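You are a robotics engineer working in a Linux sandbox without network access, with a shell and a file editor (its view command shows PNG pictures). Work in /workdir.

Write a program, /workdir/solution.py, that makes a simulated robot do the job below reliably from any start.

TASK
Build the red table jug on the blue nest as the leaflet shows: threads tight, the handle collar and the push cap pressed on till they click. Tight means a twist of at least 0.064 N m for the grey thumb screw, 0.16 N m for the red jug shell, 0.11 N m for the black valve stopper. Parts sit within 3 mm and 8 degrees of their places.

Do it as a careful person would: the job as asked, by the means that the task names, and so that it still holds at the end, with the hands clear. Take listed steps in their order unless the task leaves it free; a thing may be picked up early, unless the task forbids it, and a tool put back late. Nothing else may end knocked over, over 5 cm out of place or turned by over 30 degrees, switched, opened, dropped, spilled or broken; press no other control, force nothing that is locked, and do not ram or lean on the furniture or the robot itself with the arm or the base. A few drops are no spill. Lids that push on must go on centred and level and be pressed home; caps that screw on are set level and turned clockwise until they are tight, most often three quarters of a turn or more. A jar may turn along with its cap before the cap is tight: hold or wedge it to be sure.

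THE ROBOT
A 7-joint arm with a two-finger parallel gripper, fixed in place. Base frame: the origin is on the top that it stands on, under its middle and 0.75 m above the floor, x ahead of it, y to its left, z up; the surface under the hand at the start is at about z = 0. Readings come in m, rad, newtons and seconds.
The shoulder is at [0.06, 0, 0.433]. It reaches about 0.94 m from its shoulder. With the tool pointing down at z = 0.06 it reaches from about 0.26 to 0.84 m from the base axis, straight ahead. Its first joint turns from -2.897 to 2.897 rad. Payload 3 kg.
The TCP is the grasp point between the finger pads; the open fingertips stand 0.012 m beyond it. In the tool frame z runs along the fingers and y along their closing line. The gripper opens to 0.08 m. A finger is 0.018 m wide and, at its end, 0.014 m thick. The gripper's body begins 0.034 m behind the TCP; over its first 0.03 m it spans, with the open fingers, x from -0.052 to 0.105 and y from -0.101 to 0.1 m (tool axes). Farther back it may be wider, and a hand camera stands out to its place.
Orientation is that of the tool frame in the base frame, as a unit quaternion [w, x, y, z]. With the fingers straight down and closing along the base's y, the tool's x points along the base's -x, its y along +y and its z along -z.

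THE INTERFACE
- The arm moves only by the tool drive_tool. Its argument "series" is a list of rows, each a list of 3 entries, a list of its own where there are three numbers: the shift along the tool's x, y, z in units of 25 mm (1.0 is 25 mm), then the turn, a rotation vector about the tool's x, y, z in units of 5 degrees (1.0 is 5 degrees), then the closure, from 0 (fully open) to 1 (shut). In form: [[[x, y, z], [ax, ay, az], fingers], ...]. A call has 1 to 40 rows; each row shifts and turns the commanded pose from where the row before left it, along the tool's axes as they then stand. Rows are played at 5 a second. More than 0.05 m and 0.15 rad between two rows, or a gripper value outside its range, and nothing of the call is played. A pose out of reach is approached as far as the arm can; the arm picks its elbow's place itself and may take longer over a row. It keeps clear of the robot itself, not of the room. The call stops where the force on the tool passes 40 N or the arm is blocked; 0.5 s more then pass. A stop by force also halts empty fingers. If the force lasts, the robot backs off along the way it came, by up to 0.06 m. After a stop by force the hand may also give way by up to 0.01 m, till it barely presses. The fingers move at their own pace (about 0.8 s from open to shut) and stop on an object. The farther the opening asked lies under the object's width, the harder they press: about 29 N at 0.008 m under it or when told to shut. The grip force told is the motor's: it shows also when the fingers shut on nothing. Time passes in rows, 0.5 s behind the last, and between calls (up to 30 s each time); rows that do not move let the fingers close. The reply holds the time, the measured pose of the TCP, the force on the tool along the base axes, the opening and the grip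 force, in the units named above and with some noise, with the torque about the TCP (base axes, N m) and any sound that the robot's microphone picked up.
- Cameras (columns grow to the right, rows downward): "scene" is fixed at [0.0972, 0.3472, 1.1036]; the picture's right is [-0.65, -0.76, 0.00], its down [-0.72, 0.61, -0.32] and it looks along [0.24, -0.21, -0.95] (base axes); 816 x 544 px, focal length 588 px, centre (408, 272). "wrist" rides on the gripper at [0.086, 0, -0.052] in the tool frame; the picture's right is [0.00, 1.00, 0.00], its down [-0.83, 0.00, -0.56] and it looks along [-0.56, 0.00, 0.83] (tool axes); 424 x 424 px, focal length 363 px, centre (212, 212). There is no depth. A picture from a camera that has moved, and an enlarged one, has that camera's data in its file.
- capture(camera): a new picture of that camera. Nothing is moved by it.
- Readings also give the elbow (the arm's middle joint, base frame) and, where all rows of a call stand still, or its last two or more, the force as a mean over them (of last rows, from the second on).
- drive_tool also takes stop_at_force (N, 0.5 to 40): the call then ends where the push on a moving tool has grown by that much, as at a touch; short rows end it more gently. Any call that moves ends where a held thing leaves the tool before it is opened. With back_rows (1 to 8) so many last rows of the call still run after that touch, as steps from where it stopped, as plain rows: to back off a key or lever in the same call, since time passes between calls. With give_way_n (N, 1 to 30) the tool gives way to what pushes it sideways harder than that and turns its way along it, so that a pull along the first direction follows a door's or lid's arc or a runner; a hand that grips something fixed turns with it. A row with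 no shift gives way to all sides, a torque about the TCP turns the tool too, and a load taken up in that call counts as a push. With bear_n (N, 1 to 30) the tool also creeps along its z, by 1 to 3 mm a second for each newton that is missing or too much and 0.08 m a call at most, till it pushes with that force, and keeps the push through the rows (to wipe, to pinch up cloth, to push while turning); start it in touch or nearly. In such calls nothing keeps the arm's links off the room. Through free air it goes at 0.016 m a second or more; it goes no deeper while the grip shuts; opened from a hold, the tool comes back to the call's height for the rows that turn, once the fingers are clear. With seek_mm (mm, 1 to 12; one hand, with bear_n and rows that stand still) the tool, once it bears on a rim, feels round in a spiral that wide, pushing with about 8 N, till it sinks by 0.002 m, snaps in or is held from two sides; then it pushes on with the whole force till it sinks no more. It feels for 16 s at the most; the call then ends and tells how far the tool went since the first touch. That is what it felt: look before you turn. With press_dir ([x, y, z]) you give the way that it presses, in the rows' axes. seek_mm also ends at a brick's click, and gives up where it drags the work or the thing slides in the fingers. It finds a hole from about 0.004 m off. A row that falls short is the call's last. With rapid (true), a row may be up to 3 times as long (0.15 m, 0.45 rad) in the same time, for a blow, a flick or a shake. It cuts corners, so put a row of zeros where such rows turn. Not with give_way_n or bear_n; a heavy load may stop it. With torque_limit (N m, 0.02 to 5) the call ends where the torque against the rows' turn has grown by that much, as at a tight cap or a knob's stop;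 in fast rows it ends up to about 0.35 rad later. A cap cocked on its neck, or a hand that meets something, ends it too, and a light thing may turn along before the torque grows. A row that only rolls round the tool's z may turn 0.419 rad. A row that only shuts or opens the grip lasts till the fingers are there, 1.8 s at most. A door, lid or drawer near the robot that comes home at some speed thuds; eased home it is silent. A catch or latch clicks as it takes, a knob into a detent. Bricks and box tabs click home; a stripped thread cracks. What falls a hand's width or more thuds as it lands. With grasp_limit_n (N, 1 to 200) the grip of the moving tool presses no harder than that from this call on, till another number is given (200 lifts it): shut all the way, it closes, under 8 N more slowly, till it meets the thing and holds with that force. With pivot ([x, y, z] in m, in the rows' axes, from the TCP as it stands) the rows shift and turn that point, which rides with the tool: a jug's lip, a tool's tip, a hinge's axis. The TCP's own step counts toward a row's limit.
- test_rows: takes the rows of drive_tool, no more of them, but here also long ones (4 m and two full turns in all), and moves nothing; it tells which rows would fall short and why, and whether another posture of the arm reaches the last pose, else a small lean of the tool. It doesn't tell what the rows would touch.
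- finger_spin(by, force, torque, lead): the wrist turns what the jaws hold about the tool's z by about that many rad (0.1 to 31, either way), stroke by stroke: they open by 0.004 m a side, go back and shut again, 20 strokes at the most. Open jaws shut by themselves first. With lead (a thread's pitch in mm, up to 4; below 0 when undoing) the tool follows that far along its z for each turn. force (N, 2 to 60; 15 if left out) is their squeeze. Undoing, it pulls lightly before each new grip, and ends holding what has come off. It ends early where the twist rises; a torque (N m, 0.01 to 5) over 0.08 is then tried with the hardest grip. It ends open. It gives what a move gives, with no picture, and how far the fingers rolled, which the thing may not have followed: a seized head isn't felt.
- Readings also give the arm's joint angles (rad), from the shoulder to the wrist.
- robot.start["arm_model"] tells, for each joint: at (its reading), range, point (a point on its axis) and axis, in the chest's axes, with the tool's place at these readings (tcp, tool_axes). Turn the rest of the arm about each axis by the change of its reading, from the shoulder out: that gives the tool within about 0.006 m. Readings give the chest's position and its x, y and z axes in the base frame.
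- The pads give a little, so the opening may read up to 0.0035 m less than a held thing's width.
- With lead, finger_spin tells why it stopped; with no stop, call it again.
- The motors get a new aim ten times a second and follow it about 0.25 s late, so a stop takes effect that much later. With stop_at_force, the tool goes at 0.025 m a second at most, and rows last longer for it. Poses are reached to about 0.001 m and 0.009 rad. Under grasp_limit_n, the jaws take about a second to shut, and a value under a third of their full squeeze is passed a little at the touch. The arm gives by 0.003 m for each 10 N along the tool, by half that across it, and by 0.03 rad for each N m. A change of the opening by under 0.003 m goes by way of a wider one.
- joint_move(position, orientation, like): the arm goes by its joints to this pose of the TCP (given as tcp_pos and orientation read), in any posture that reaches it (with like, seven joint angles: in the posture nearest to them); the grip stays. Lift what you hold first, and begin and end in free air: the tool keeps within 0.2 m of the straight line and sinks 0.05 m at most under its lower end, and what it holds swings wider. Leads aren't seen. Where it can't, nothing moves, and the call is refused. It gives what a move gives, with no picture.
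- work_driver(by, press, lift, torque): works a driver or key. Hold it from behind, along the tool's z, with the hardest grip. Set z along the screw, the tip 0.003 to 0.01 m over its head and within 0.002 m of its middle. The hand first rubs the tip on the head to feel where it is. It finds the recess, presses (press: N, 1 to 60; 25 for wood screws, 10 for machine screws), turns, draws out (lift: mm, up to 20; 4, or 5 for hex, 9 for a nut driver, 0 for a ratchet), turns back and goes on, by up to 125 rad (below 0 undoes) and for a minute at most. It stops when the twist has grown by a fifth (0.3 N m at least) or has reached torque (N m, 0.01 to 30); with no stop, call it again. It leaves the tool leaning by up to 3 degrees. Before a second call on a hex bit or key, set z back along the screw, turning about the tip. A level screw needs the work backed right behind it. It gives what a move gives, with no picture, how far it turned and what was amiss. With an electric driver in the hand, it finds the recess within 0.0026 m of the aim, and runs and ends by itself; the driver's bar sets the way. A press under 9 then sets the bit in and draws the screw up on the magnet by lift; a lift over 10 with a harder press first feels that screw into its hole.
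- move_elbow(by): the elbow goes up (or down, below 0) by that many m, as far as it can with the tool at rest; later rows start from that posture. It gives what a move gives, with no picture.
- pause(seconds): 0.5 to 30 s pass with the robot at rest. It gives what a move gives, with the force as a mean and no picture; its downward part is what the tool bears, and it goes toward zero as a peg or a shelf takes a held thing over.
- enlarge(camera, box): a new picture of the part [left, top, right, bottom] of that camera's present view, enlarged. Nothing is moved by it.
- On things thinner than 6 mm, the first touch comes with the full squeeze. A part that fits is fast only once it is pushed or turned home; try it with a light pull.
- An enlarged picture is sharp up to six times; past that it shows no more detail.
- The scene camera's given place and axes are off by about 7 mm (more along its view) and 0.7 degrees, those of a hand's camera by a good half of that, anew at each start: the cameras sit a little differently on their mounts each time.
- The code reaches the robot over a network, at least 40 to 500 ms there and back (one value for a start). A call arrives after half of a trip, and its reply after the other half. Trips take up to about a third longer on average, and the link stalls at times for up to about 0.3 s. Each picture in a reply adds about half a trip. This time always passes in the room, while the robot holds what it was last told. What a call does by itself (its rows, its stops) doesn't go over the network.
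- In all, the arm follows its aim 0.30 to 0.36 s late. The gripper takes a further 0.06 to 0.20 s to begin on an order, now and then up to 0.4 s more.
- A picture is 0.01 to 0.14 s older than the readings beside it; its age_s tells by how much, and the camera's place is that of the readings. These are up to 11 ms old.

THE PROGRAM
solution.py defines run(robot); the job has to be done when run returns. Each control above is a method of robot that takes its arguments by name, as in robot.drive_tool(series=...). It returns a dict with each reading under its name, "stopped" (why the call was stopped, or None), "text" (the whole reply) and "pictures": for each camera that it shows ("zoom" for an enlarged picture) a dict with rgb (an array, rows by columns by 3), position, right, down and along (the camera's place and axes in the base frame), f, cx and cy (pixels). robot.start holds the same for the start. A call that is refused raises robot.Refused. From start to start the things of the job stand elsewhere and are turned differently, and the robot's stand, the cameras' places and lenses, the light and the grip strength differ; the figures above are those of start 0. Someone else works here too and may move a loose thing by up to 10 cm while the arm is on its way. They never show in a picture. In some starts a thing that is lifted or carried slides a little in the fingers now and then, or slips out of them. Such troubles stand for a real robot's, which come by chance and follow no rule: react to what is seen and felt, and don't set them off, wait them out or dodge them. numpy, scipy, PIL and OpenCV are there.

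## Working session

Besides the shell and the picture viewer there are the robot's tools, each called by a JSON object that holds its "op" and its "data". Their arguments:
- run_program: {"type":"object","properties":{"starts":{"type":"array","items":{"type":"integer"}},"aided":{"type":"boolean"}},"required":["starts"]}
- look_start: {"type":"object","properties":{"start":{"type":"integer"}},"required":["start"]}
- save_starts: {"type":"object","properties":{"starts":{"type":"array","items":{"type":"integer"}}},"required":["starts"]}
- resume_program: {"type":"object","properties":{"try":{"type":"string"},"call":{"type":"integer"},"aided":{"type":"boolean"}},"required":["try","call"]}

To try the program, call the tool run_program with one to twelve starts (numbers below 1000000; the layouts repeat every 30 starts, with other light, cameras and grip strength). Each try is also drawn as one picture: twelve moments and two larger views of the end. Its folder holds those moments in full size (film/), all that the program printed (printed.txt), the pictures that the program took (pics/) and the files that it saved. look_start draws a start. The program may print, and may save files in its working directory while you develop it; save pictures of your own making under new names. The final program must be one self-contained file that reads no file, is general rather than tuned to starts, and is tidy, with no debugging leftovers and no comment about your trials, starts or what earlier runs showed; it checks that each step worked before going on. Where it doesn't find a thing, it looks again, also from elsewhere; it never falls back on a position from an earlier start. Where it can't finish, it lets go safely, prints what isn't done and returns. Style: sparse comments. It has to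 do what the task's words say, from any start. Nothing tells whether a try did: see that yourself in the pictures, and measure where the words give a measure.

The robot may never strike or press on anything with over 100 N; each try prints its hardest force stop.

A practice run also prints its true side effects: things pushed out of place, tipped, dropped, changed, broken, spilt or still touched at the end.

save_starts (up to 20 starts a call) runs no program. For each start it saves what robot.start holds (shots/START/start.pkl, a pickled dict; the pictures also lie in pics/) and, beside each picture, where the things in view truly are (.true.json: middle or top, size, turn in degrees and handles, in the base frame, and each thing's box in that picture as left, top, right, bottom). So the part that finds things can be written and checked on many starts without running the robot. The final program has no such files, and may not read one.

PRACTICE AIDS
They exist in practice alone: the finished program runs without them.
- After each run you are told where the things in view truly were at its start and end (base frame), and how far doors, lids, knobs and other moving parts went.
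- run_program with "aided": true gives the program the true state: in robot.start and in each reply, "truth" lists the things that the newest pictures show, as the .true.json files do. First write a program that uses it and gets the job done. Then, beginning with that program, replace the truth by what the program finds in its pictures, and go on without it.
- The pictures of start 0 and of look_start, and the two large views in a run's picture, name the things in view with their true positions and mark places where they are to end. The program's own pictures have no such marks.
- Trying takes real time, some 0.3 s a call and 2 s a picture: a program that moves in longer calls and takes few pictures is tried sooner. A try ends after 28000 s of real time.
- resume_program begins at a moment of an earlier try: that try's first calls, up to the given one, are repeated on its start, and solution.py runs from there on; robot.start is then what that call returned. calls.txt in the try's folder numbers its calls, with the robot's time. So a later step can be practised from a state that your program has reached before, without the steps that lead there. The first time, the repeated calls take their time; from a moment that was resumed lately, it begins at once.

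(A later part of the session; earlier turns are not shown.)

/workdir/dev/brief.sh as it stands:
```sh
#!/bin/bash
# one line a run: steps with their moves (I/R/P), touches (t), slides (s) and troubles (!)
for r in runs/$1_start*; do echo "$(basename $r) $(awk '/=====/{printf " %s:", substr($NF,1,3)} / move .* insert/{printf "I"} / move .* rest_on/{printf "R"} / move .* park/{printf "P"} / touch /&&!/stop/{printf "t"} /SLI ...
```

{"op": "run_program", "data": {"starts": [244,253,241,243,246,249,250,255,257,261,266], "aided": true}}

```text
start 244: the program ran to its end; ended at 1458 s after 951 calls; force stops 0; side effects: none; picture: runs/052_start244/film.png
truly, at the start (base frame, m): black jug foot middle [0.428, 0.323, 0.013], turned -155.0 degrees; brown rubber cushion middle [0.523, 0.399, 0.01], turned 42.0 degrees; wide glass liner middle [0.568, 0.117, 0.056], turned 50.0 degrees; white neck gasket middle [0.36, 0.231, 0.006], turned -130.0 degrees; gold trim ring middle [0.284, 0.032, 0.005], turned -97.0 degrees; steel tea strainer middle [0.285, -0.104, 0.023], turned -11.0 degrees; yellow valve pin middle [0.483, 0.154, 0.015], turned -32.0 degrees; grey thumb screw middle [0.65, 0.383, 0.013], turned -41.0 degrees; red jug shell middle [0.706, 0.223, 0.072], turned 139.0 degrees; black handle collar middle [0.331, -0.297, 0.025], turned 79.0 degrees; black valve stopper middle [0.506, 0.009, 0.014], turned -173.0 degrees; red push cap middle [0.299, 0.204, 0.009], turned -57.0 degrees
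truly, at the end (base frame, m): gold trim ring middle [0.406, 0.117, 0.154], turned -6.0 degrees; red jug shell middle [0.407, 0.117, 0.1], turned -37.0 degrees; black handle collar middle [0.419, 0.13, 0.139], turned -134.0 degrees; black valve stopper middle [0.407, 0.117, 0.196], turned -107.0 degrees; red push cap middle [0.407, 0.117, 0.215], turned -86.0 degrees; jug leaflet middle [0.702, -0.063, 0.133], turned -137.0 degrees
The jug is built.
sim 1458 real 1287 cpu 125 mem 249 ['916:SLID tea strainer [ 0.84  0.54 -2.63] 1.22', '1001:SLID handle collar [-1.49 -1.57 -0.15] 4.76']

start 253: the program ran to its end; ended at 1596 s after 907 calls; force stops 0; side effects: none; picture: runs/052_start253/film.png
truly, at the start (base frame, m): black jug foot middle [0.246, 0.599, 0.013], turned 110.0 degrees; brown rubber cushion middle [0.041, 0.598, 0.01], turned -97.0 degrees; wide glass liner middle [0.383, 0.595, 0.056], turned 5.0 degrees; white neck gasket middle [0.073, 0.36, 0.006], turned -178.0 degrees; gold trim ring middle [0.308, 0.265, 0.005], turned -135.0 degrees; steel tea strainer middle [0.262, 0.348, 0.023], turned 34.0 degrees; yellow valve pin middle [0.214, 0.399, 0.015], turned 46.0 degrees; grey thumb screw middle [0.371, 0.731, 0.013], turned 148.0 degrees; red jug shell middle [0.156, 0.744, 0.072], turned -113.0 degrees; black handle collar middle [0.381, 0.107, 0.024], turned 104.0 degrees; black valve stopper middle [0.029, 0.466, 0.014], turned 29.0 degrees; red push cap middle [0.323, 0.438, 0.009], turned -79.0 degrees; jug leaflet middle [0.545, 0.483, 0.133], turned -89.0 degrees; red buffer middle [0.27, -0.015, 0.011], turned -90.0 degrees; red buffer middle [0.195, -0.015, 0.011], turned -90.0 degrees
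truly, at the end (base frame, m): black jug foot middle [0.205, 0.47, 0.025], turned 88.0 degrees; gold trim ring middle [0.205, 0.47, 0.154], turned -104.0 degrees; red jug shell middle [0.205, 0.47, 0.1], turned 77.0 degrees; black handle collar middle [0.204, 0.488, 0.139], turned -88.0 degrees; black valve stopper middle [0.205, 0.47, 0.197], turned 13.0 degrees; red push cap middle [0.205, 0.47, 0.215], turned -19.0 degrees; jug leaflet middle [0.545, 0.483, 0.133], turned -89.0 degrees
The jug is built.
sim 1596 real 1549 cpu 308 mem 252 ['1060:SLID handle collar [ 0.3  -1.   -0.56] 1.73', "1078:Gone the handle collar isn't on the jug", '1457:SLID valve pin [-0.96 -1.97 -0.08] 3.29', '1562:SLID push cap [ 0.23  0.06 -0.88] 0.88']

start 241: the program ran to its end; ended at 1631 s after 991 calls; force stops 0; side effects: none; picture: runs/052_start241/film.png
truly, at the start (base frame, m): black jug foot middle [0.601, -0.09, 0.013], turned 9.0 degrees; brown rubber cushion middle [0.719, -0.279, 0.01], turned 83.0 degrees; wide glass liner middle [0.611, -0.263, 0.056], turned 86.0 degrees; white neck gasket middle [0.309, -0.191, 0.006], turned -162.0 degrees; gold trim ring middle [0.258, -0.064, 0.005], turned -155.0 degrees; steel tea strainer middle [0.514, -0.282, 0.023], turned 34.0 degrees; yellow valve pin middle [0.141, -0.193, 0.015], turned 16.0 degrees; grey thumb screw middle [0.72, -0.003, 0.013], turned -32.0 degrees; red jug shell middle [0.839, -0.276, 0.072], turned -21.0 degrees; black handle collar middle [0.039, -0.428, 0.025], turned 161.0 degrees; black valve stopper middle [0.409, -0.269, 0.014], turned 6.0 degrees; red push cap middle [0.262, -0.266, 0.009], turned 8.0 degrees; jug leaflet middle [0.452, -0.493, 0.133],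 turned -180.0 degrees
truly, at the end (base frame, m): black jug foot middle [0.42, -0.155, 0.025], turned -2.0 degrees; gold trim ring middle [0.42, -0.155, 0.154], turned 172.0 degrees; red jug shell middle [0.42, -0.155, 0.1], turned -12.0 degrees; black handle collar middle [0.438, -0.156, 0.139], turned 177.0 degrees; black valve stopper middle [0.42, -0.155, 0.196], turned 76.0 degrees; red push cap middle [0.42, -0.155, 0.215], turned 36.0 degrees; jug leaflet middle [0.452, -0.493, 0.133], turned -180.0 degrees
The jug is built.
sim 1631 real 1393 cpu 140 mem 253 ['944:SLID trim ring [-0.64 -0.16 -0.13] 11.23', '1049:Gone the handle collar has moved', '1250:SLID handle collar [ 0.57 -0.23 -0.29] 3.86', '1590:SLID push cap [-0.25 -1.01 -0.59] 0.53', '1599:SLID push cap [-0.23  0.37 -1.56] 0.97']

start 243: the program ran to its end; ended at 1624 s after 1020 calls; force stops 0; side effects: none; picture: runs/052_start243/film.png
truly, at the start (base frame, m): black jug foot middle [0.452, 0.306, 0.013], turned 126.0 degrees; brown rubber cushion middle [0.438, 0.448, 0.01], turned 64.0 degrees; wide glass liner middle [0.533, 0.12, 0.056], turned -66.0 degrees; white neck gasket middle [0.317, 0.02, 0.006], turned -146.0 degrees; gold trim ring middle [0.475, 0.024, 0.005], turned -70.0 degrees; steel tea strainer middle [0.315, 0.325, 0.023], turned 144.0 degrees; yellow valve pin middle [0.279, 0.212, 0.015], turned 157.0 degrees; grey thumb screw middle [0.696, 0.226, 0.013], turned 90.0 degrees; red jug shell middle [0.759, 0.387, 0.072], turned 102.0 degrees; black handle collar middle [0.302, -0.034, 0.031], turned -157.0 degrees; black valve stopper middle [0.22, 0.255, 0.014], turned -158.0 degrees; red push cap middle [0.4, -0.229, 0.009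], turned 43.0 degrees
truly, at the end (base frame, m): black jug foot middle [0.371, 0.152, 0.025], turned 133.0 degrees; gold trim ring middle [0.372, 0.151, 0.154], turned -10.0 degrees; red jug shell middle [0.371, 0.152, 0.1], turned -100.0 degrees; black handle collar middle [0.384, 0.165, 0.139], turned -134.0 degrees; black valve stopper middle [0.372, 0.152, 0.196], turned -117.0 degrees; red push cap middle [0.372, 0.152, 0.215], turned -48.0 degrees; jug leaflet middle [0.606, -0.075, 0.133], turned -135.0 degrees
The jug is built.
sim 1624 real 1301 cpu 120 mem 249 ['1372:SLID valve pin [ 1.05 -0.46 -1.33] 1.20', '1497:NoWay no free way', '1581:SLID push cap [-0.45  1.15 -0.65] 0.47', '1598:SLID push cap [0.85 0.46 0.26] 1.19']

start 246: the program ran to its end; ended at 1973 s after 1089 calls; force stops 0; side effects: none; picture: runs/052_start246/film.png
truly, at the start (base frame, m): black jug foot middle [0.033, 0.527, 0.013], turned -65.0 degrees; brown rubber cushion middle [0.122, 0.762, 0.01], turned 62.0 degrees; wide glass liner middle [0.278, 0.408, 0.056], turned 116.0 degrees; white neck gasket middle [0.027, 0.38, 0.006], turned -63.0 degrees; gold trim ring middle [0.212, 0.155, 0.005], turned -87.0 degrees; steel tea strainer middle [0.18, 0.438, 0.023], turned 123.0 degrees; yellow valve pin middle [0.253, 0.225, 0.015], turned -23.0 degrees; grey thumb screw middle [0.178, 0.574, 0.013], turned -59.0 degrees; red jug shell middle [0.285, 0.547, 0.072], turned 176.0 degrees; black handle collar middle [0.359, -0.041, 0.025], turned -123.0 degrees; black valve stopper middle [0.301, 0.299, 0.014], turned -11.0 degrees; red push cap middle [0.368, -0.043, 0.009], turned -154.0 degrees
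truly, at the end (base frame, m): black jug foot middle [0.155, 0.32, 0.025], turned 87.0 degrees; gold trim ring middle [0.155, 0.32, 0.154], turned -57.0 degrees; red jug shell middle [0.155, 0.32, 0.1], turned 91.0 degrees; black handle collar middle [0.155, 0.338, 0.139], turned -89.0 degrees; black valve stopper middle [0.155, 0.32, 0.196], turned 117.0 degrees; red push cap middle [0.155, 0.32, 0.215], turned -64.0 degrees; jug leaflet middle [0.491, 0.33, 0.133], turned -88.0 degrees
The jug is built.
sim 1973 real 1447 cpu 143 mem 253 ['243:Trouble stopped on the way: the held thing left ', '765:Trouble stopped on the way: the held thing left ']

start 249: the program ran to its end; ended at 930 s after 482 calls; force stops 0; side effects: none; picture: runs/052_start249/film.png
truly, at the start (base frame, m): black jug foot middle [0.495, 0.359, 0.013], turned -136.0 degrees; brown rubber cushion middle [0.653, 0.564, 0.01], turned -173.0 degrees; wide glass liner middle [0.638, 0.138, 0.056], turned -129.0 degrees; white neck gasket middle [0.586, 0.036, 0.006], turned -1.0 degrees; gold trim ring middle [0.406, 0.007, 0.005], turned 136.0 degrees; steel tea strainer middle [0.489, 0.058, 0.023], turned -160.0 degrees; yellow valve pin middle [0.351, -0.038, 0.015], turned -95.0 degrees; grey thumb screw middle [0.641, 0.345, 0.013], turned 48.0 degrees; red jug shell middle [0.811, 0.245, 0.072], turned -122.0 degrees; black handle collar middle [0.353, 0.181, 0.054], turned -115.0 degrees; black valve stopper middle [0.292, -0.183, 0.014], turned 78.0 degrees; red push cap middle [0.559, 0.282, 0.009], turned 94.0 degrees
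truly, at the end (base frame, m): black jug foot middle [0.477, 0.187, 0.025], turned 132.0 degrees; brown rubber cushion middle [0.725, 0.552, 0.01], turned -173.0 degrees; wide glass liner middle [0.583, 0.454, 0.056], turned -84.0 degrees; white neck gasket middle [0.586, 0.036, 0.006], turned -1.0 degrees; steel tea strainer middle [0.413, -0.292, 0.023], turned 171.0 degrees; grey thumb screw middle [0.477, 0.187, 0.038], turned 46.0 degrees; black handle collar middle [0.374, 0.387, 0.024], turned -90.0 degrees; red push cap middle [0.498, 0.37, 0.009], turned -176.0 degrees
Stopped, as the cushion can't be got at. Not fitted: cushion, glass liner, neck gasket, jug shell, trim ring, tea strainer, handle collar, valve stopper, valve pin, push cap.
sim 930 real 1391 cpu 598 mem 254 ['480:Gone the cushion has moved', '805:SLID push cap [ 0.21 -1.96 -0.95] 0.91', '812:SLID push cap [-2.08 -0.18  1.02] 0.88', '823:Gone the cushion may lie otherwise']

start 250: the program ran to its end; ended at 1423 s after 1012 calls; force stops 0; side effects: none; picture: runs/052_start250/film.png
truly, at the start (base frame, m): black jug foot middle [0.582, 0.284, 0.013], turned 150.0 degrees; brown rubber cushion middle [0.715, 0.303, 0.01], turned -144.0 degrees; wide glass liner middle [0.565, 0.029, 0.056], turned -50.0 degrees; white neck gasket middle [0.331, 0.124, 0.006], turned -46.0 degrees; gold trim ring middle [0.444, -0.314, 0.005], turned 108.0 degrees; steel tea strainer middle [0.527, 0.179, 0.023], turned -95.0 degrees; yellow valve pin middle [0.231, 0.133, 0.015], turned -6.0 degrees; grey thumb screw middle [0.446, 0.198, 0.013], turned 138.0 degrees; red jug shell middle [0.663, 0.138, 0.072], turned 42.0 degrees; black handle collar middle [0.349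, -0.37, 0.026], turned -69.0 degrees; black valve stopper middle [0.509, -0.11, 0.014], turned 135.0 degrees; red push cap middle [0.413, -0.077, 0.009], turned 10.0 degrees; jug leaflet middle [0.681, -0.146, 0.133], turned -138.0 degrees
truly, at the end (base frame, m): black jug foot middle [0.407, 0.046, 0.025], turned 133.0 degrees; gold trim ring middle [0.406, 0.046, 0.154], turned -72.0 degrees; red jug shell middle [0.407, 0.046, 0.1], turned -73.0 degrees; black handle collar middle [0.42, 0.058, 0.139], turned -136.0 degrees; black valve stopper middle [0.407, 0.046, 0.196], turned -157.0 degrees; red push cap middle [0.407, 0.046, 0.215], turned 117.0 degrees; jug leaflet middle [0.681, -0.146, 0.133], turned -138.0 degrees
The jug is built.
sim 1423 real 1298 cpu 110 mem 248 ['193:SLID jug foot [-0.12  0.08 -5.4 ] 0.11', '947:SLID handle collar [-2.54  0.05 -0.03] 4.47', '973:SLID handle collar [-0.35 -0.03 -4.29] 3.59', '1311:SLID valve pin [-0.86 -0.07  0.17] 1.38']

start 255: the program ran to its end; ended at 1600 s after 1068 calls; force stops 0; side effects: none; picture: runs/052_start255/film.png
truly, at the start (base frame, m): black jug foot middle [0.484, 0.289, 0.013], turned -105.0 degrees; brown rubber cushion middle [0.529, 0.441, 0.01], turned -126.0 degrees; wide glass liner middle [0.567, 0.17, 0.056], turned 48.0 degrees; white neck gasket middle [0.484, -0.062, 0.006], turned -26.0 degrees; gold trim ring middle [0.328, -0.015, 0.005], turned 125.0 degrees; steel tea strainer middle [0.484, 0.045, 0.023], turned 97.0 degrees; yellow valve pin middle [0.503, 0.12, 0.015], turned 47.0 degrees; grey thumb screw middle [0.666, 0.317, 0.013], turned 49.0 degrees; red jug shell middle [0.808, 0.253, 0.072], turned -163.0 degrees; black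 handle collar middle [0.404, -0.259, 0.025], turned 72.0 degrees; black valve stopper middle [0.259, 0.19, 0.014], turned -125.0 degrees; red push cap middle [0.238, 0.048, 0.009], turned 170.0 degrees; jug leaflet middle [0.655, -0.1, 0.133], turned -134.0 degrees
truly, at the end (base frame, m): black jug foot middle [0.407, 0.117, 0.025], turned -138.0 degrees; gold trim ring middle [0.406, 0.117, 0.154], turned 123.0 degrees; red jug shell middle [0.407, 0.117, 0.1], turned 53.0 degrees; black handle collar middle [0.419, 0.13, 0.139], turned -134.0 degrees; black valve stopper middle [0.407, 0.117, 0.196], turned -117.0 degrees; red push cap middle [0.407, 0.117, 0.215], turned -141.0 degrees; jug leaflet middle [0.642, -0.089, 0.133], turned -138.0 degrees
The jug is built.
sim 1600 real 1372 cpu 148 mem 252 ['421:HEARD thud', '422:Trouble stopped on the way: the held thing left ', '1138:SLID handle collar [ 0.03 -2.44 -1.35] 5.78', '1569:SLID push cap [-2.3   0.58 -0.67] 1.76']

start 257: the program ran to its end; ended at 1512 s after 1109 calls; force stops 0; side effects: none; picture: runs/052_start257/film.png
truly, at the start (base frame, m): black jug foot middle [0.644, 0.259, 0.013], turned 132.0 degrees; brown rubber cushion middle [0.589, 0.423, 0.01], turned -40.0 degrees; wide glass liner middle [0.852, 0.348, 0.056], turned -78.0 degrees; white neck gasket middle [0.372, 0.399, 0.006], turned -90.0 degrees; gold trim ring middle [0.491, -0.163, 0.005], turned -34.0 degrees; steel tea strainer middle [0.449, 0.079, 0.023], turned -161.0 degrees; yellow valve pin middle [0.544, -0.202, 0.015], turned -6.0 degrees; grey thumb screw middle [0.718, 0.327, 0.013], turned -28.0 degrees; red jug shell middle [0.578, 0.129, 0.072], turned 76.0 degrees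; black handle collar middle [0.397, -0.14, 0.063], turned 45.0 degrees; red push cap middle [0.335, 0.174, 0.009], turned -113.0 degrees
truly, at the end (base frame, m): black jug foot middle [0.477, 0.187, 0.025], turned 43.0 degrees; gold trim ring middle [0.477, 0.187, 0.154], turned -33.0 degrees; red jug shell middle [0.477, 0.187, 0.1], turned -66.0 degrees; black handle collar middle [0.49, 0.2, 0.139], turned -134.0 degrees; black valve stopper middle [0.477, 0.187, 0.196], turned -137.0 degrees; red push cap middle [0.477, 0.187, 0.215], turned -147.0 degrees; jug leaflet middle [0.724, -0.021, 0.133], turned -137.0 degrees
The jug is built.
sim 1512 real 1274 cpu 140 mem 255 ['912:SLID handle collar [ 0.18 -0.28  1.86] 1.09', '1199:Gone the valve stopper has moved']

start 261: the program ran to its end; ended at 1467 s after 982 calls; force stops 0; side effects: none; picture: runs/052_start261/film.png
truly, at the start (base frame, m): black jug foot middle [0.239, 0.119, 0.013], turned 30.0 degrees; brown rubber cushion middle [0.488, 0.388, 0.01], turned 63.0 degrees; wide glass liner middle [0.727, 0.368, 0.056], turned -95.0 degrees; white neck gasket middle [0.603, 0.087, 0.006], turned -87.0 degrees; gold trim ring middle [0.23, -0.038, 0.005], turned -125.0 degrees; steel tea strainer middle [0.322, 0.045, 0.023], turned 120.0 degrees; yellow valve pin middle [0.256, 0.019, 0.015], turned 155.0 degrees; grey thumb screw middle [0.476, 0.226, 0.013], turned -91.0 degrees; red jug shell middle [0.67, 0.189, 0.072], turned -168.0 degrees; black handle collar middle [0.554, 0.041, 0.025], turned 42.0 degrees; black valve stopper middle [0.367, -0.019, 0.014], turned 4.0 degrees; red push cap middle [0.275, -0.134, 0.009], turned 42.0 degrees; jug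 leaflet middle [0.651, -0.104, 0.133], turned -135.0 degrees
truly, at the end (base frame, m): gold trim ring middle [0.406, 0.116, 0.154], turned -60.0 degrees; red jug shell middle [0.407, 0.117, 0.1], turned -9.0 degrees; black handle collar middle [0.42, 0.129, 0.139], turned -136.0 degrees; black valve stopper middle [0.407, 0.117, 0.196], turned 69.0 degrees; red push cap middle [0.407, 0.117, 0.215], turned 101.0 degrees; jug leaflet middle [0.651, -0.104, 0.133], turned -135.0 degrees
The jug is built.
sim 1467 real 1280 cpu 118 mem 252 ['1372:SLID valve pin [-0.82 -0.3   0.58] 1.00']

start 266: the program ran to its end; ended at 1563 s after 1045 calls; force stops 0; side effects: none; picture: runs/052_start266/film.png
truly, at the start (base frame, m): black jug foot middle [0.588, -0.155, 0.013], turned -91.0 degrees; wide glass liner middle [0.523, -0.345, 0.056], turned -52.0 degrees; white neck gasket middle [0.259, -0.225, 0.006], turned -8.0 degrees; gold trim ring middle [0.256, -0.309, 0.005], turned 16.0 degrees; steel tea strainer middle [0.401, -0.409, 0.023], turned -146.0 degrees; yellow valve pin middle [0.323, -0.142, 0.015], turned -170.0 degrees; grey thumb screw middle [0.61, -0.28, 0.013], turned 105.0 degrees; red jug shell middle [0.646, -0.386, 0.072], turned -179.0 degrees; black handle collar middle [0.345, -0.37, 0.058], turned 72.0 degrees; black valve stopper middle [0.378, -0.126, 0.014], turned 162.0 degrees; red push cap middle [0.124, -0.309, 0.009], turned -156.0 degrees
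truly, at the end (base frame, m): gold trim ring middle [0.37, -0.256, 0.154], turned 105.0 degrees; red jug shell middle [0.37, -0.255, 0.1], turned -7.0 degrees; black handle collar middle [0.388, -0.254, 0.139], turned -176.0 degrees; black valve stopper middle [0.37, -0.255, 0.196], turned 173.0 degrees; red push cap middle [0.37, -0.255, 0.215], turned -125.0 degrees; jug leaflet middle [0.405, -0.581, 0.133], turned -177.0 degrees
The jug is built.
sim 1563 real 1390 cpu 171 mem 255 ["325:Gone the thumb screw isn't in the fingers", '668:Trouble stopped on the way: stopped in row 2: th', '1054:Gone the handle collar has moved', '1216:SLID handle collar [-0.6   0.64  1.12] 4.17', '1534:SLID push cap [ 0.41 -0.85 -0.65] 0.33']
```

```bash
cd /workdir; ls runs | tail -15; bash dev/brief.sh 052 | cut -c1-220 | head -80; grep -h JUG runs/052*/log.txt | awk '{print $NF}' | sort -n | head -10
```

```text
047_start244
048_start244
049_start244
051_start244
052_start241
052_start243
052_start244
052_start246
052_start249
052_start250
052_start253
052_start255
052_start257
052_start261
052_start266
052_start241  foo:It scr:It cus:Itt lin:It gas:Ittttt she:It rin:Itst str:It col:R!RttIst sto:It pin:Itt cap:Isst
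052_start243  foo:It scr:It cus:It lin:It gas:PIt she:It rin:It str:It col:RtIttt sto:It pin:Istttttt cap:I!Isst
052_start244  foo:Itt scr:It cus:It lin:It gas:It she:It rin:It str:Ist col:RstttIt sto:It pin:It cap:It
052_start246  foo:I!It scr:It cus:It lin:I!It gas:It she:Itt rin:It str:It col:PRtIt sto:It pin:It cap:It
052_start249  foo:It scr:It cus:I!PPPPss!
052_start250  foo:Ist scr:It cus:It lin:It gas:Itt she:Itt rin:It str:It col:RststItttttttt sto:It pin:Ist cap:It
052_start253  foo:It scr:It cus:It lin:It gas:It she:It rin:It str:It col:Rst!It sto:It pin:Isttt cap:Ist
052_start255  foo:It scr:It cus:I<thud>!It lin:It gas:It she:It rin:It str:It col:PRstItt sto:It pin:It cap:Ist
052_start257  foo:It scr:It cus:Itt lin:It gas:It she:Ittt rin:PsIt str:It col:RtIt sto:I!It pin:It cap:It
052_start261  foo:It scr:It cus:It lin:It gas:It she:It rin:Ittttttttttttt str:It col:RtItt sto:It pin:Ist cap:It
052_start266  foo:PIt scr:I! cus:PIt lin:It gas:It she:I!Itt rin:It str:It col:R!RtIstt sto:It pin:It cap:Ist
0.40
0.41
0.41
0.41
0.41
0.42
0.43
0.43
0.43
0.43
```

```bash
cd /workdir; wc -l src/*.py; cat src/e_plan.py
```

```text
   265 src/a_core.py
   208 src/b_shapes.py
   199 src/c_vision.py
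    91 src/d_parts.py
   252 src/e_plan.py
   131 src/f_eyes.py
   136 src/g_find.py
   290 src/h_survey.py
   201 src/i_grasp.py
   259 src/j_hands.py
   447 src/k_build.py
  2479 total
# ---------------------------------------------------------------- room and paths

def crust(low, high, spacing=15):
    """Points on the faces of a box."""
    axes = [np.linspace(a, b, int(np.ceil((b - a) / spacing)) + 1) for a, b in zip(low, high)]
    points = np.stack(np.meshgrid(*axes), -1).reshape(-1, 3)
    return points[((points == low) | (points == high)).any(1)] * MM


PALM = np.vstack([crust((-22, -103, -50), (22, 103, -37), 11), crust((-22, -103, -115), (22, 103, -60), 22),
                  crust((-53, -17, -88), (-29, 17, -48)),
                  crust((76, -14, -88), (111, 14, -52)), crust((28, -10, -108), (90, 10, -88)),
                  crust((-45, -45, -160), (45, 45, -115), 30), crust((-20, -92, -160), (20, -45, -120), 25),
                  *[circle(46 * MM, z * MM, 10)[0] for z in (-225, -260, -295)]])
FINGER = np.vstack([crust((-9, 0, -9), (9, 14.5, 12), 7), crust((-10, 2, -22), (10, 20, -14), 10),
                    crust((-10, 2, -37), (10, 26, -30), 12)])
FAR = 40 * MM
LIFTS = ((0, 0), (-0.025, 0), (0, 0.25), (0.04, 0), (-0.05, 0), (0, 0.5), (0.04, 0.3), (-0.1, 0), (0.08, 0.1), (0.05, 0.6),
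         (-0.16, 0), (0.12, 0.4))


def fingers(width):
    one = FINGER + [0, width / 2, 0]
    return np.vstack([one, one * [1, -1, 1]])


def hand(width):
    return np.vstack([fingers(width), PALM])


def spread(poses, points):
    """The points as each of the poses places them."""
    return np.array([pose @ points for pose in poses])


class Room:
    """Where things are, as far as known."""

    def __init__(self):
        self.forget()

    def forget(self):
        self.things = {"stand": (STAND, Pose()), "pole": (POLE, Pose()), "column": (COLUMN, Pose())}
        self.floor = 0.0

    def pose(self, name):
        return self.things[name][1]

    def near(self, point, *skip):
        """The things that may hide something at this point."""
        return [(shape, pose) for thing, (shape, pose) in self.things.items()
                if isinstance(thing, Thing) and thing not in skip and np.linalg.norm(pose @ shape.middle - point) < shape.span + 0.1]

    def in_jug(self, part):
        return part in self.things and np.linalg.norm((self.pose(part).p - self.pose("nest").p)[:2]) < 12 * MM

    def put(self, thing, pose):
        if thing is RING and pose.tilt > TAU / 4:
            pose = pose @ Pose(UP * thing.top, turn([np.pi, 0, 0]))
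        if thing.shape.round and pose.tilt > 0.5:
            pose = Pose(pose.p, yawed(heading(pose.R[:, 2])) @ turn([0, pose.tilt, 0]))
        if pose.tilt < 0.06 and abs(pose.p[2]) < 2.5 * MM:
            pose = Pose(pose @ (UP * thing.mark) * [1, 1, 0], yawed(heading(pose.R[:, 0])))
        self.things[thing] = thing.shape, pose

    def distance(self, points, skip=(), far=FAR):
        flat = np.ascontiguousarray(points.reshape(-1, 3).T)
        nearest, low, high = np.full(flat.shape[1], far), flat.min(1), flat.max(1)
        for name, (shape, pose) in self.things.items():
            middle, half = pose @ shape.middle, np.abs(pose.R) @ (shape.high - shape.middle) + far
            if name not in skip and (middle + half > low).all() and (middle - half < high).all():
                local = pose.R.T @ (flat - middle[:, None])
                close = (np.abs(local) < (shape.high - shape.middle + far)[:, None]).all(0)
                if close.any():
                    nearest[close] = np.minimum(nearest[close], shape.distance(local.T[close] + shape.middle))
        return nearest.reshape(points.shape[:-1])

    def clearance(self, points, skip=()):
        return np.minimum(self.distance(points, skip), points[..., 2] - self.floor).min(-1)


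class Mover:
    """Moves the hand, with what it holds, through the room."""

    def __init__(self, arm, room):
        self.arm, self.room, self.kinematics = arm, room, arm.kinematics
        self.load = np.zeros((0, 3))

    def outline(self):
        return np.vstack([hand(self.arm.width), self.load])

    def forearm_clearance(self, joints):
        _, points, axes = self.kinematics.forward(joints)
        elbow, wrist, _, flange = points[3:]
        bulge = wrist + 0.08 * axes[5]
        points = np.vstack([np.linspace(elbow, wrist, 7), np.linspace(wrist - 0.24 * axes[4], bulge, 6),
                            np.linspace(bulge, wrist, 3), np.linspace(wrist, flange - 0.107 * axes[6], 3)])
        return min(self.room.distance(points, ("column",), 0.12).min(), points[:, 2].min()) - 0.07

    def posture(self, goal):
        joints = self.kinematics.solve(goal, self.arm.joints, 0.02)
        return joints if joints is not None and self.forearm_clearance(joints) > 0 else None

    def onward(self, goal, joints, most=1.3):
        """Joint angles for the goal in the same kind of posture as those given, or None."""
        found = self.kinematics.solve(goal, joints, 3)
        return found if found is not None and np.abs(found - joints).max() < most else None

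    def above(self, pose, joints, height, room=0.0):
        """The way up to a height, shifted or leant as far as the arm and the room asked for need, and the joint angles there; or None."""
        if height <= pose.p[2]:
            return [pose], joints
        outward, outline = spoke(heading(pose.p - self.kinematics.shoulder)), self.outline()
        least = min(self.room.clearance(pose @ outline) - 1.5 * MM, 5 * MM)
        for shift, lean in LIFTS:
            lifted = Pose(pose.p + UP * (height - pose.p[2]) + shift * outward, turn(lean * np.cross(UP, outward)) @ pose.R)
            way = line(pose, lifted)
            if all(self.kinematics.roomy(step, 0.05) for step in way[1:]):
                clearance = self.room.clearance(spread(way, outline))
                found = self.onward(lifted, joints) if clearance.min() > least and clearance[-1] > room else None
                if found is not None:
                    return [pose, lifted], found
        return None

    def wriggle(self, pose, joints, height, room=0.0):
        """The same for a winding way round whatever hangs over the hand."""
        outline = self.outline()
        least = min(self.room.clearance(pose @ outline) - 1.5 * MM, 4 * MM)
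        waiting, seen, order = [(0.0, 0, [pose], joints)], set(), itertools.count(1)
        while waiting and len(seen) < 500:
            _, _, way, joints = heapq.heappop(waiting)
            here = way[-1]
            cell = tuple(np.rint(np.r_[here.p / 0.015, turn_of(pose.R.T @ here.R) / 0.12]))
            if cell in seen:
                continue
            seen.add(cell)
            clearance = self.room.clearance(spread(line(way[max(len(way) - 2, 0)], here), outline))
            joints = self.onward(here, joints, 0.45) if len(way) > 1 and clearance.min() > least else joints
            if clearance.min() <= least or joints is None or (len(way) > 1 and self.forearm_clearance(joints) < 0):
                continue
            if here.p[2] >= height and clearance[-1] > room:
                return way, joints
            steps = [here.backed(0.025), here.raised(0.03)] + [here.shifted(0.02 * spoke(angle)) for angle in np.arange(6) * TAU / 6]
            steps += [Pose(here.p, turn(0.17 * axis) @ here.R) for axis in np.r_[np.eye(3), -np.eye(3)]]
            for step in steps:
                cost = 0.004 * len(way) - min(step.p[2], height) - 0.06 * step.tilt - 0.8 * min(clearance[-1], 0.02)
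                heapq.heappush(waiting, (cost, next(order), way + [step], joints))
        return None

    def sweep(self, start, goal):
        """Poses and joint angles on the way by the joints."""
        joints = np.linspace(start, goal, int((np.abs(goal - start) * [1, 1, 1, 1, 0.5, 0.5, 0.3]).max() / 0.03) + 2)
        return [self.kinematics.forward(q)[0] for q in joints], joints

    def route(self, goal, joints, margin, thorough):
        """The ways up to both ends of the swing that leads to the goal: low with a load, else over the heads of the parts."""
        start, outline = self.arm.pose, self.outline()
        cruise = 0.19 if not len(self.load) and np.linalg.norm((goal.p - start.p)[:2]) > 0.1 else 0
        heights = np.r_[0, np.arange(min(start.p[2], goal.p[2]) + 0.025, 0.62, 0.03)]
        heights = sorted(heights, key=lambda height: max(height, min(start.p[2], goal.p[2])) < cruise)
        options = [(self.above, height, room) for room in (0.0, margin) for height in heights]
        options += [(self.wriggle, height, margin) for height in (0.2, 0.3, 0.4, 0.5) if thorough]
        best = -0.6 * margin, None
        for lift, height, room in options:
            if best[0] >= 0 or (best[1] and lift == self.wriggle):
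                break
            first = lift(start, self.arm.joints, height, room)
            last = first and lift(goal, joints, height, room)
            if last is None:
                continue
            poses, angles = self.sweep(first[1], last[1])
            slack = self.room.clearance(spread(poses, outline)).min() - margin
            if slack > best[0]:
                slack = min(slack, *(self.forearm_clearance(q) + 2 * MM for q in angles[::3]))
            if slack > min(best[0] + MM, 0):
                best = slack, (first, last)
        if best[1] is None:
            log('DUMP', 'route', goal, joints)  #D
            raise NoWay("no free way")
        if max(len(best[1][0][0]), len(best[1][1][0])) > 2: log('wriggle', len(best[1][0][0]), len(best[1][1][0]), best[0] / MM)  #D
        return best[1]

    def swing(self, goal, joints):
        """Goes by the joints, in pieces that each stay near their chord; with a load in short ones, as it may swing wide in long ones."""
        poses, angles = self.sweep(self.arm.joints, joints)
        points, first, most = np.array([pose.p for pose in poses]), 0, 7 if len(self.load) else len(poses)
        poses[-1] = goal
        while first < len(poses) - 1:
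            last = min(first + most, len(poses) - 1)
            while last > first + 1:
                piece = points[first:last + 1]
                stray = np.linalg.norm(piece - np.linspace(piece[0], piece[-1], len(piece)), axis=1).max()
                if stray < 0.14 and piece[:, 2].min() > min(piece[0, 2], piece[-1, 2]) - 0.03:
                    break
                last = (first + 2 * last) // 3
            try:
                self.arm.jump(poses[last], angles[last])
            except self.arm.robot.Refused as refusal:
                most = (last - first + 1) // 2
                if most < 4:
                    raise NoWay(str(refusal)) from None
                continue
            self.check()
            first = last

    def check(self):
        if self.arm.reply["stopped"]:
            raise Trouble("stopped on the way: " + self.arm.reply["stopped"])

    def slide(self, *goals, step=0.04):
        if max(self.arm.pose.gap(goals[-1])) > MM:
            self.arm.glide(*goals, step=step)
            self.check()

    def rise(self, height):
        pose, joints = self.arm.pose, self.arm.joints
        lifted = self.above(pose, joints, height) or self.wriggle(pose, joints, height)
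        self.slide(*lifted[0] if lifted else [pose.raised(height - pose.p[2])])

    def descend(self, way, joints):
        """Follows the way. If the arm by itself would end with its forearm nearer to things than at these joint angles,
        it makes for them by its joints, as far along the way as there is room."""
        poses, own = [pose for leg in zip(way, way[1:]) for pose in line(*leg)[1:]], self.arm.joints
        for pose in poses:
            own = self.kinematics.nearest(pose, own)
        if self.forearm_clearance(own) < self.forearm_clearance(joints) - 5 * MM:
            for i in reversed(range(len(poses))):
                joints = self.kinematics.nearest(poses[i], joints)
                swept, angles = self.sweep(self.arm.joints, joints)
                if self.room.clearance(spread(swept, self.outline())).min() > 10 * MM and min(map(self.forearm_clearance, angles[::3])) > 0:
                    log('LED', len(poses) - 1 - i, 'of', len(poses))  #D
                    self.swing(poses[i], joints)
                    way = poses[i:]
                    break
        self.slide(*way)
        if min(map(self.forearm_clearance, (own, self.arm.joints))) < 0.045: log('forearm', *[(q, self.forearm_clearance(q) / MM) for q in (joints, own, self.arm.joints)])  #D

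    def travel(self, goal, joints=None, thorough=True):
        joints = self.posture(goal) if joints is None else joints
        if joints is None:
            raise NoWay("out of reach")
        (up, _), (down, over) = self.route(goal, joints, 16 * MM, thorough)
        self.slide(*up[1:] or up)
        self.swing(down[-1], over)
        self.descend(down[::-1], joints)
        if self.arm.pose.gap(goal)[0] > 8 * MM:
            raise NoWay("the arm fell short")


def line(start, goal):
    length, angle = start.gap(goal)
    return [start.toward(goal, share) for share in np.linspace(0, 1, int((length + 0.1 * angle) / 0.012) + 2)]
```

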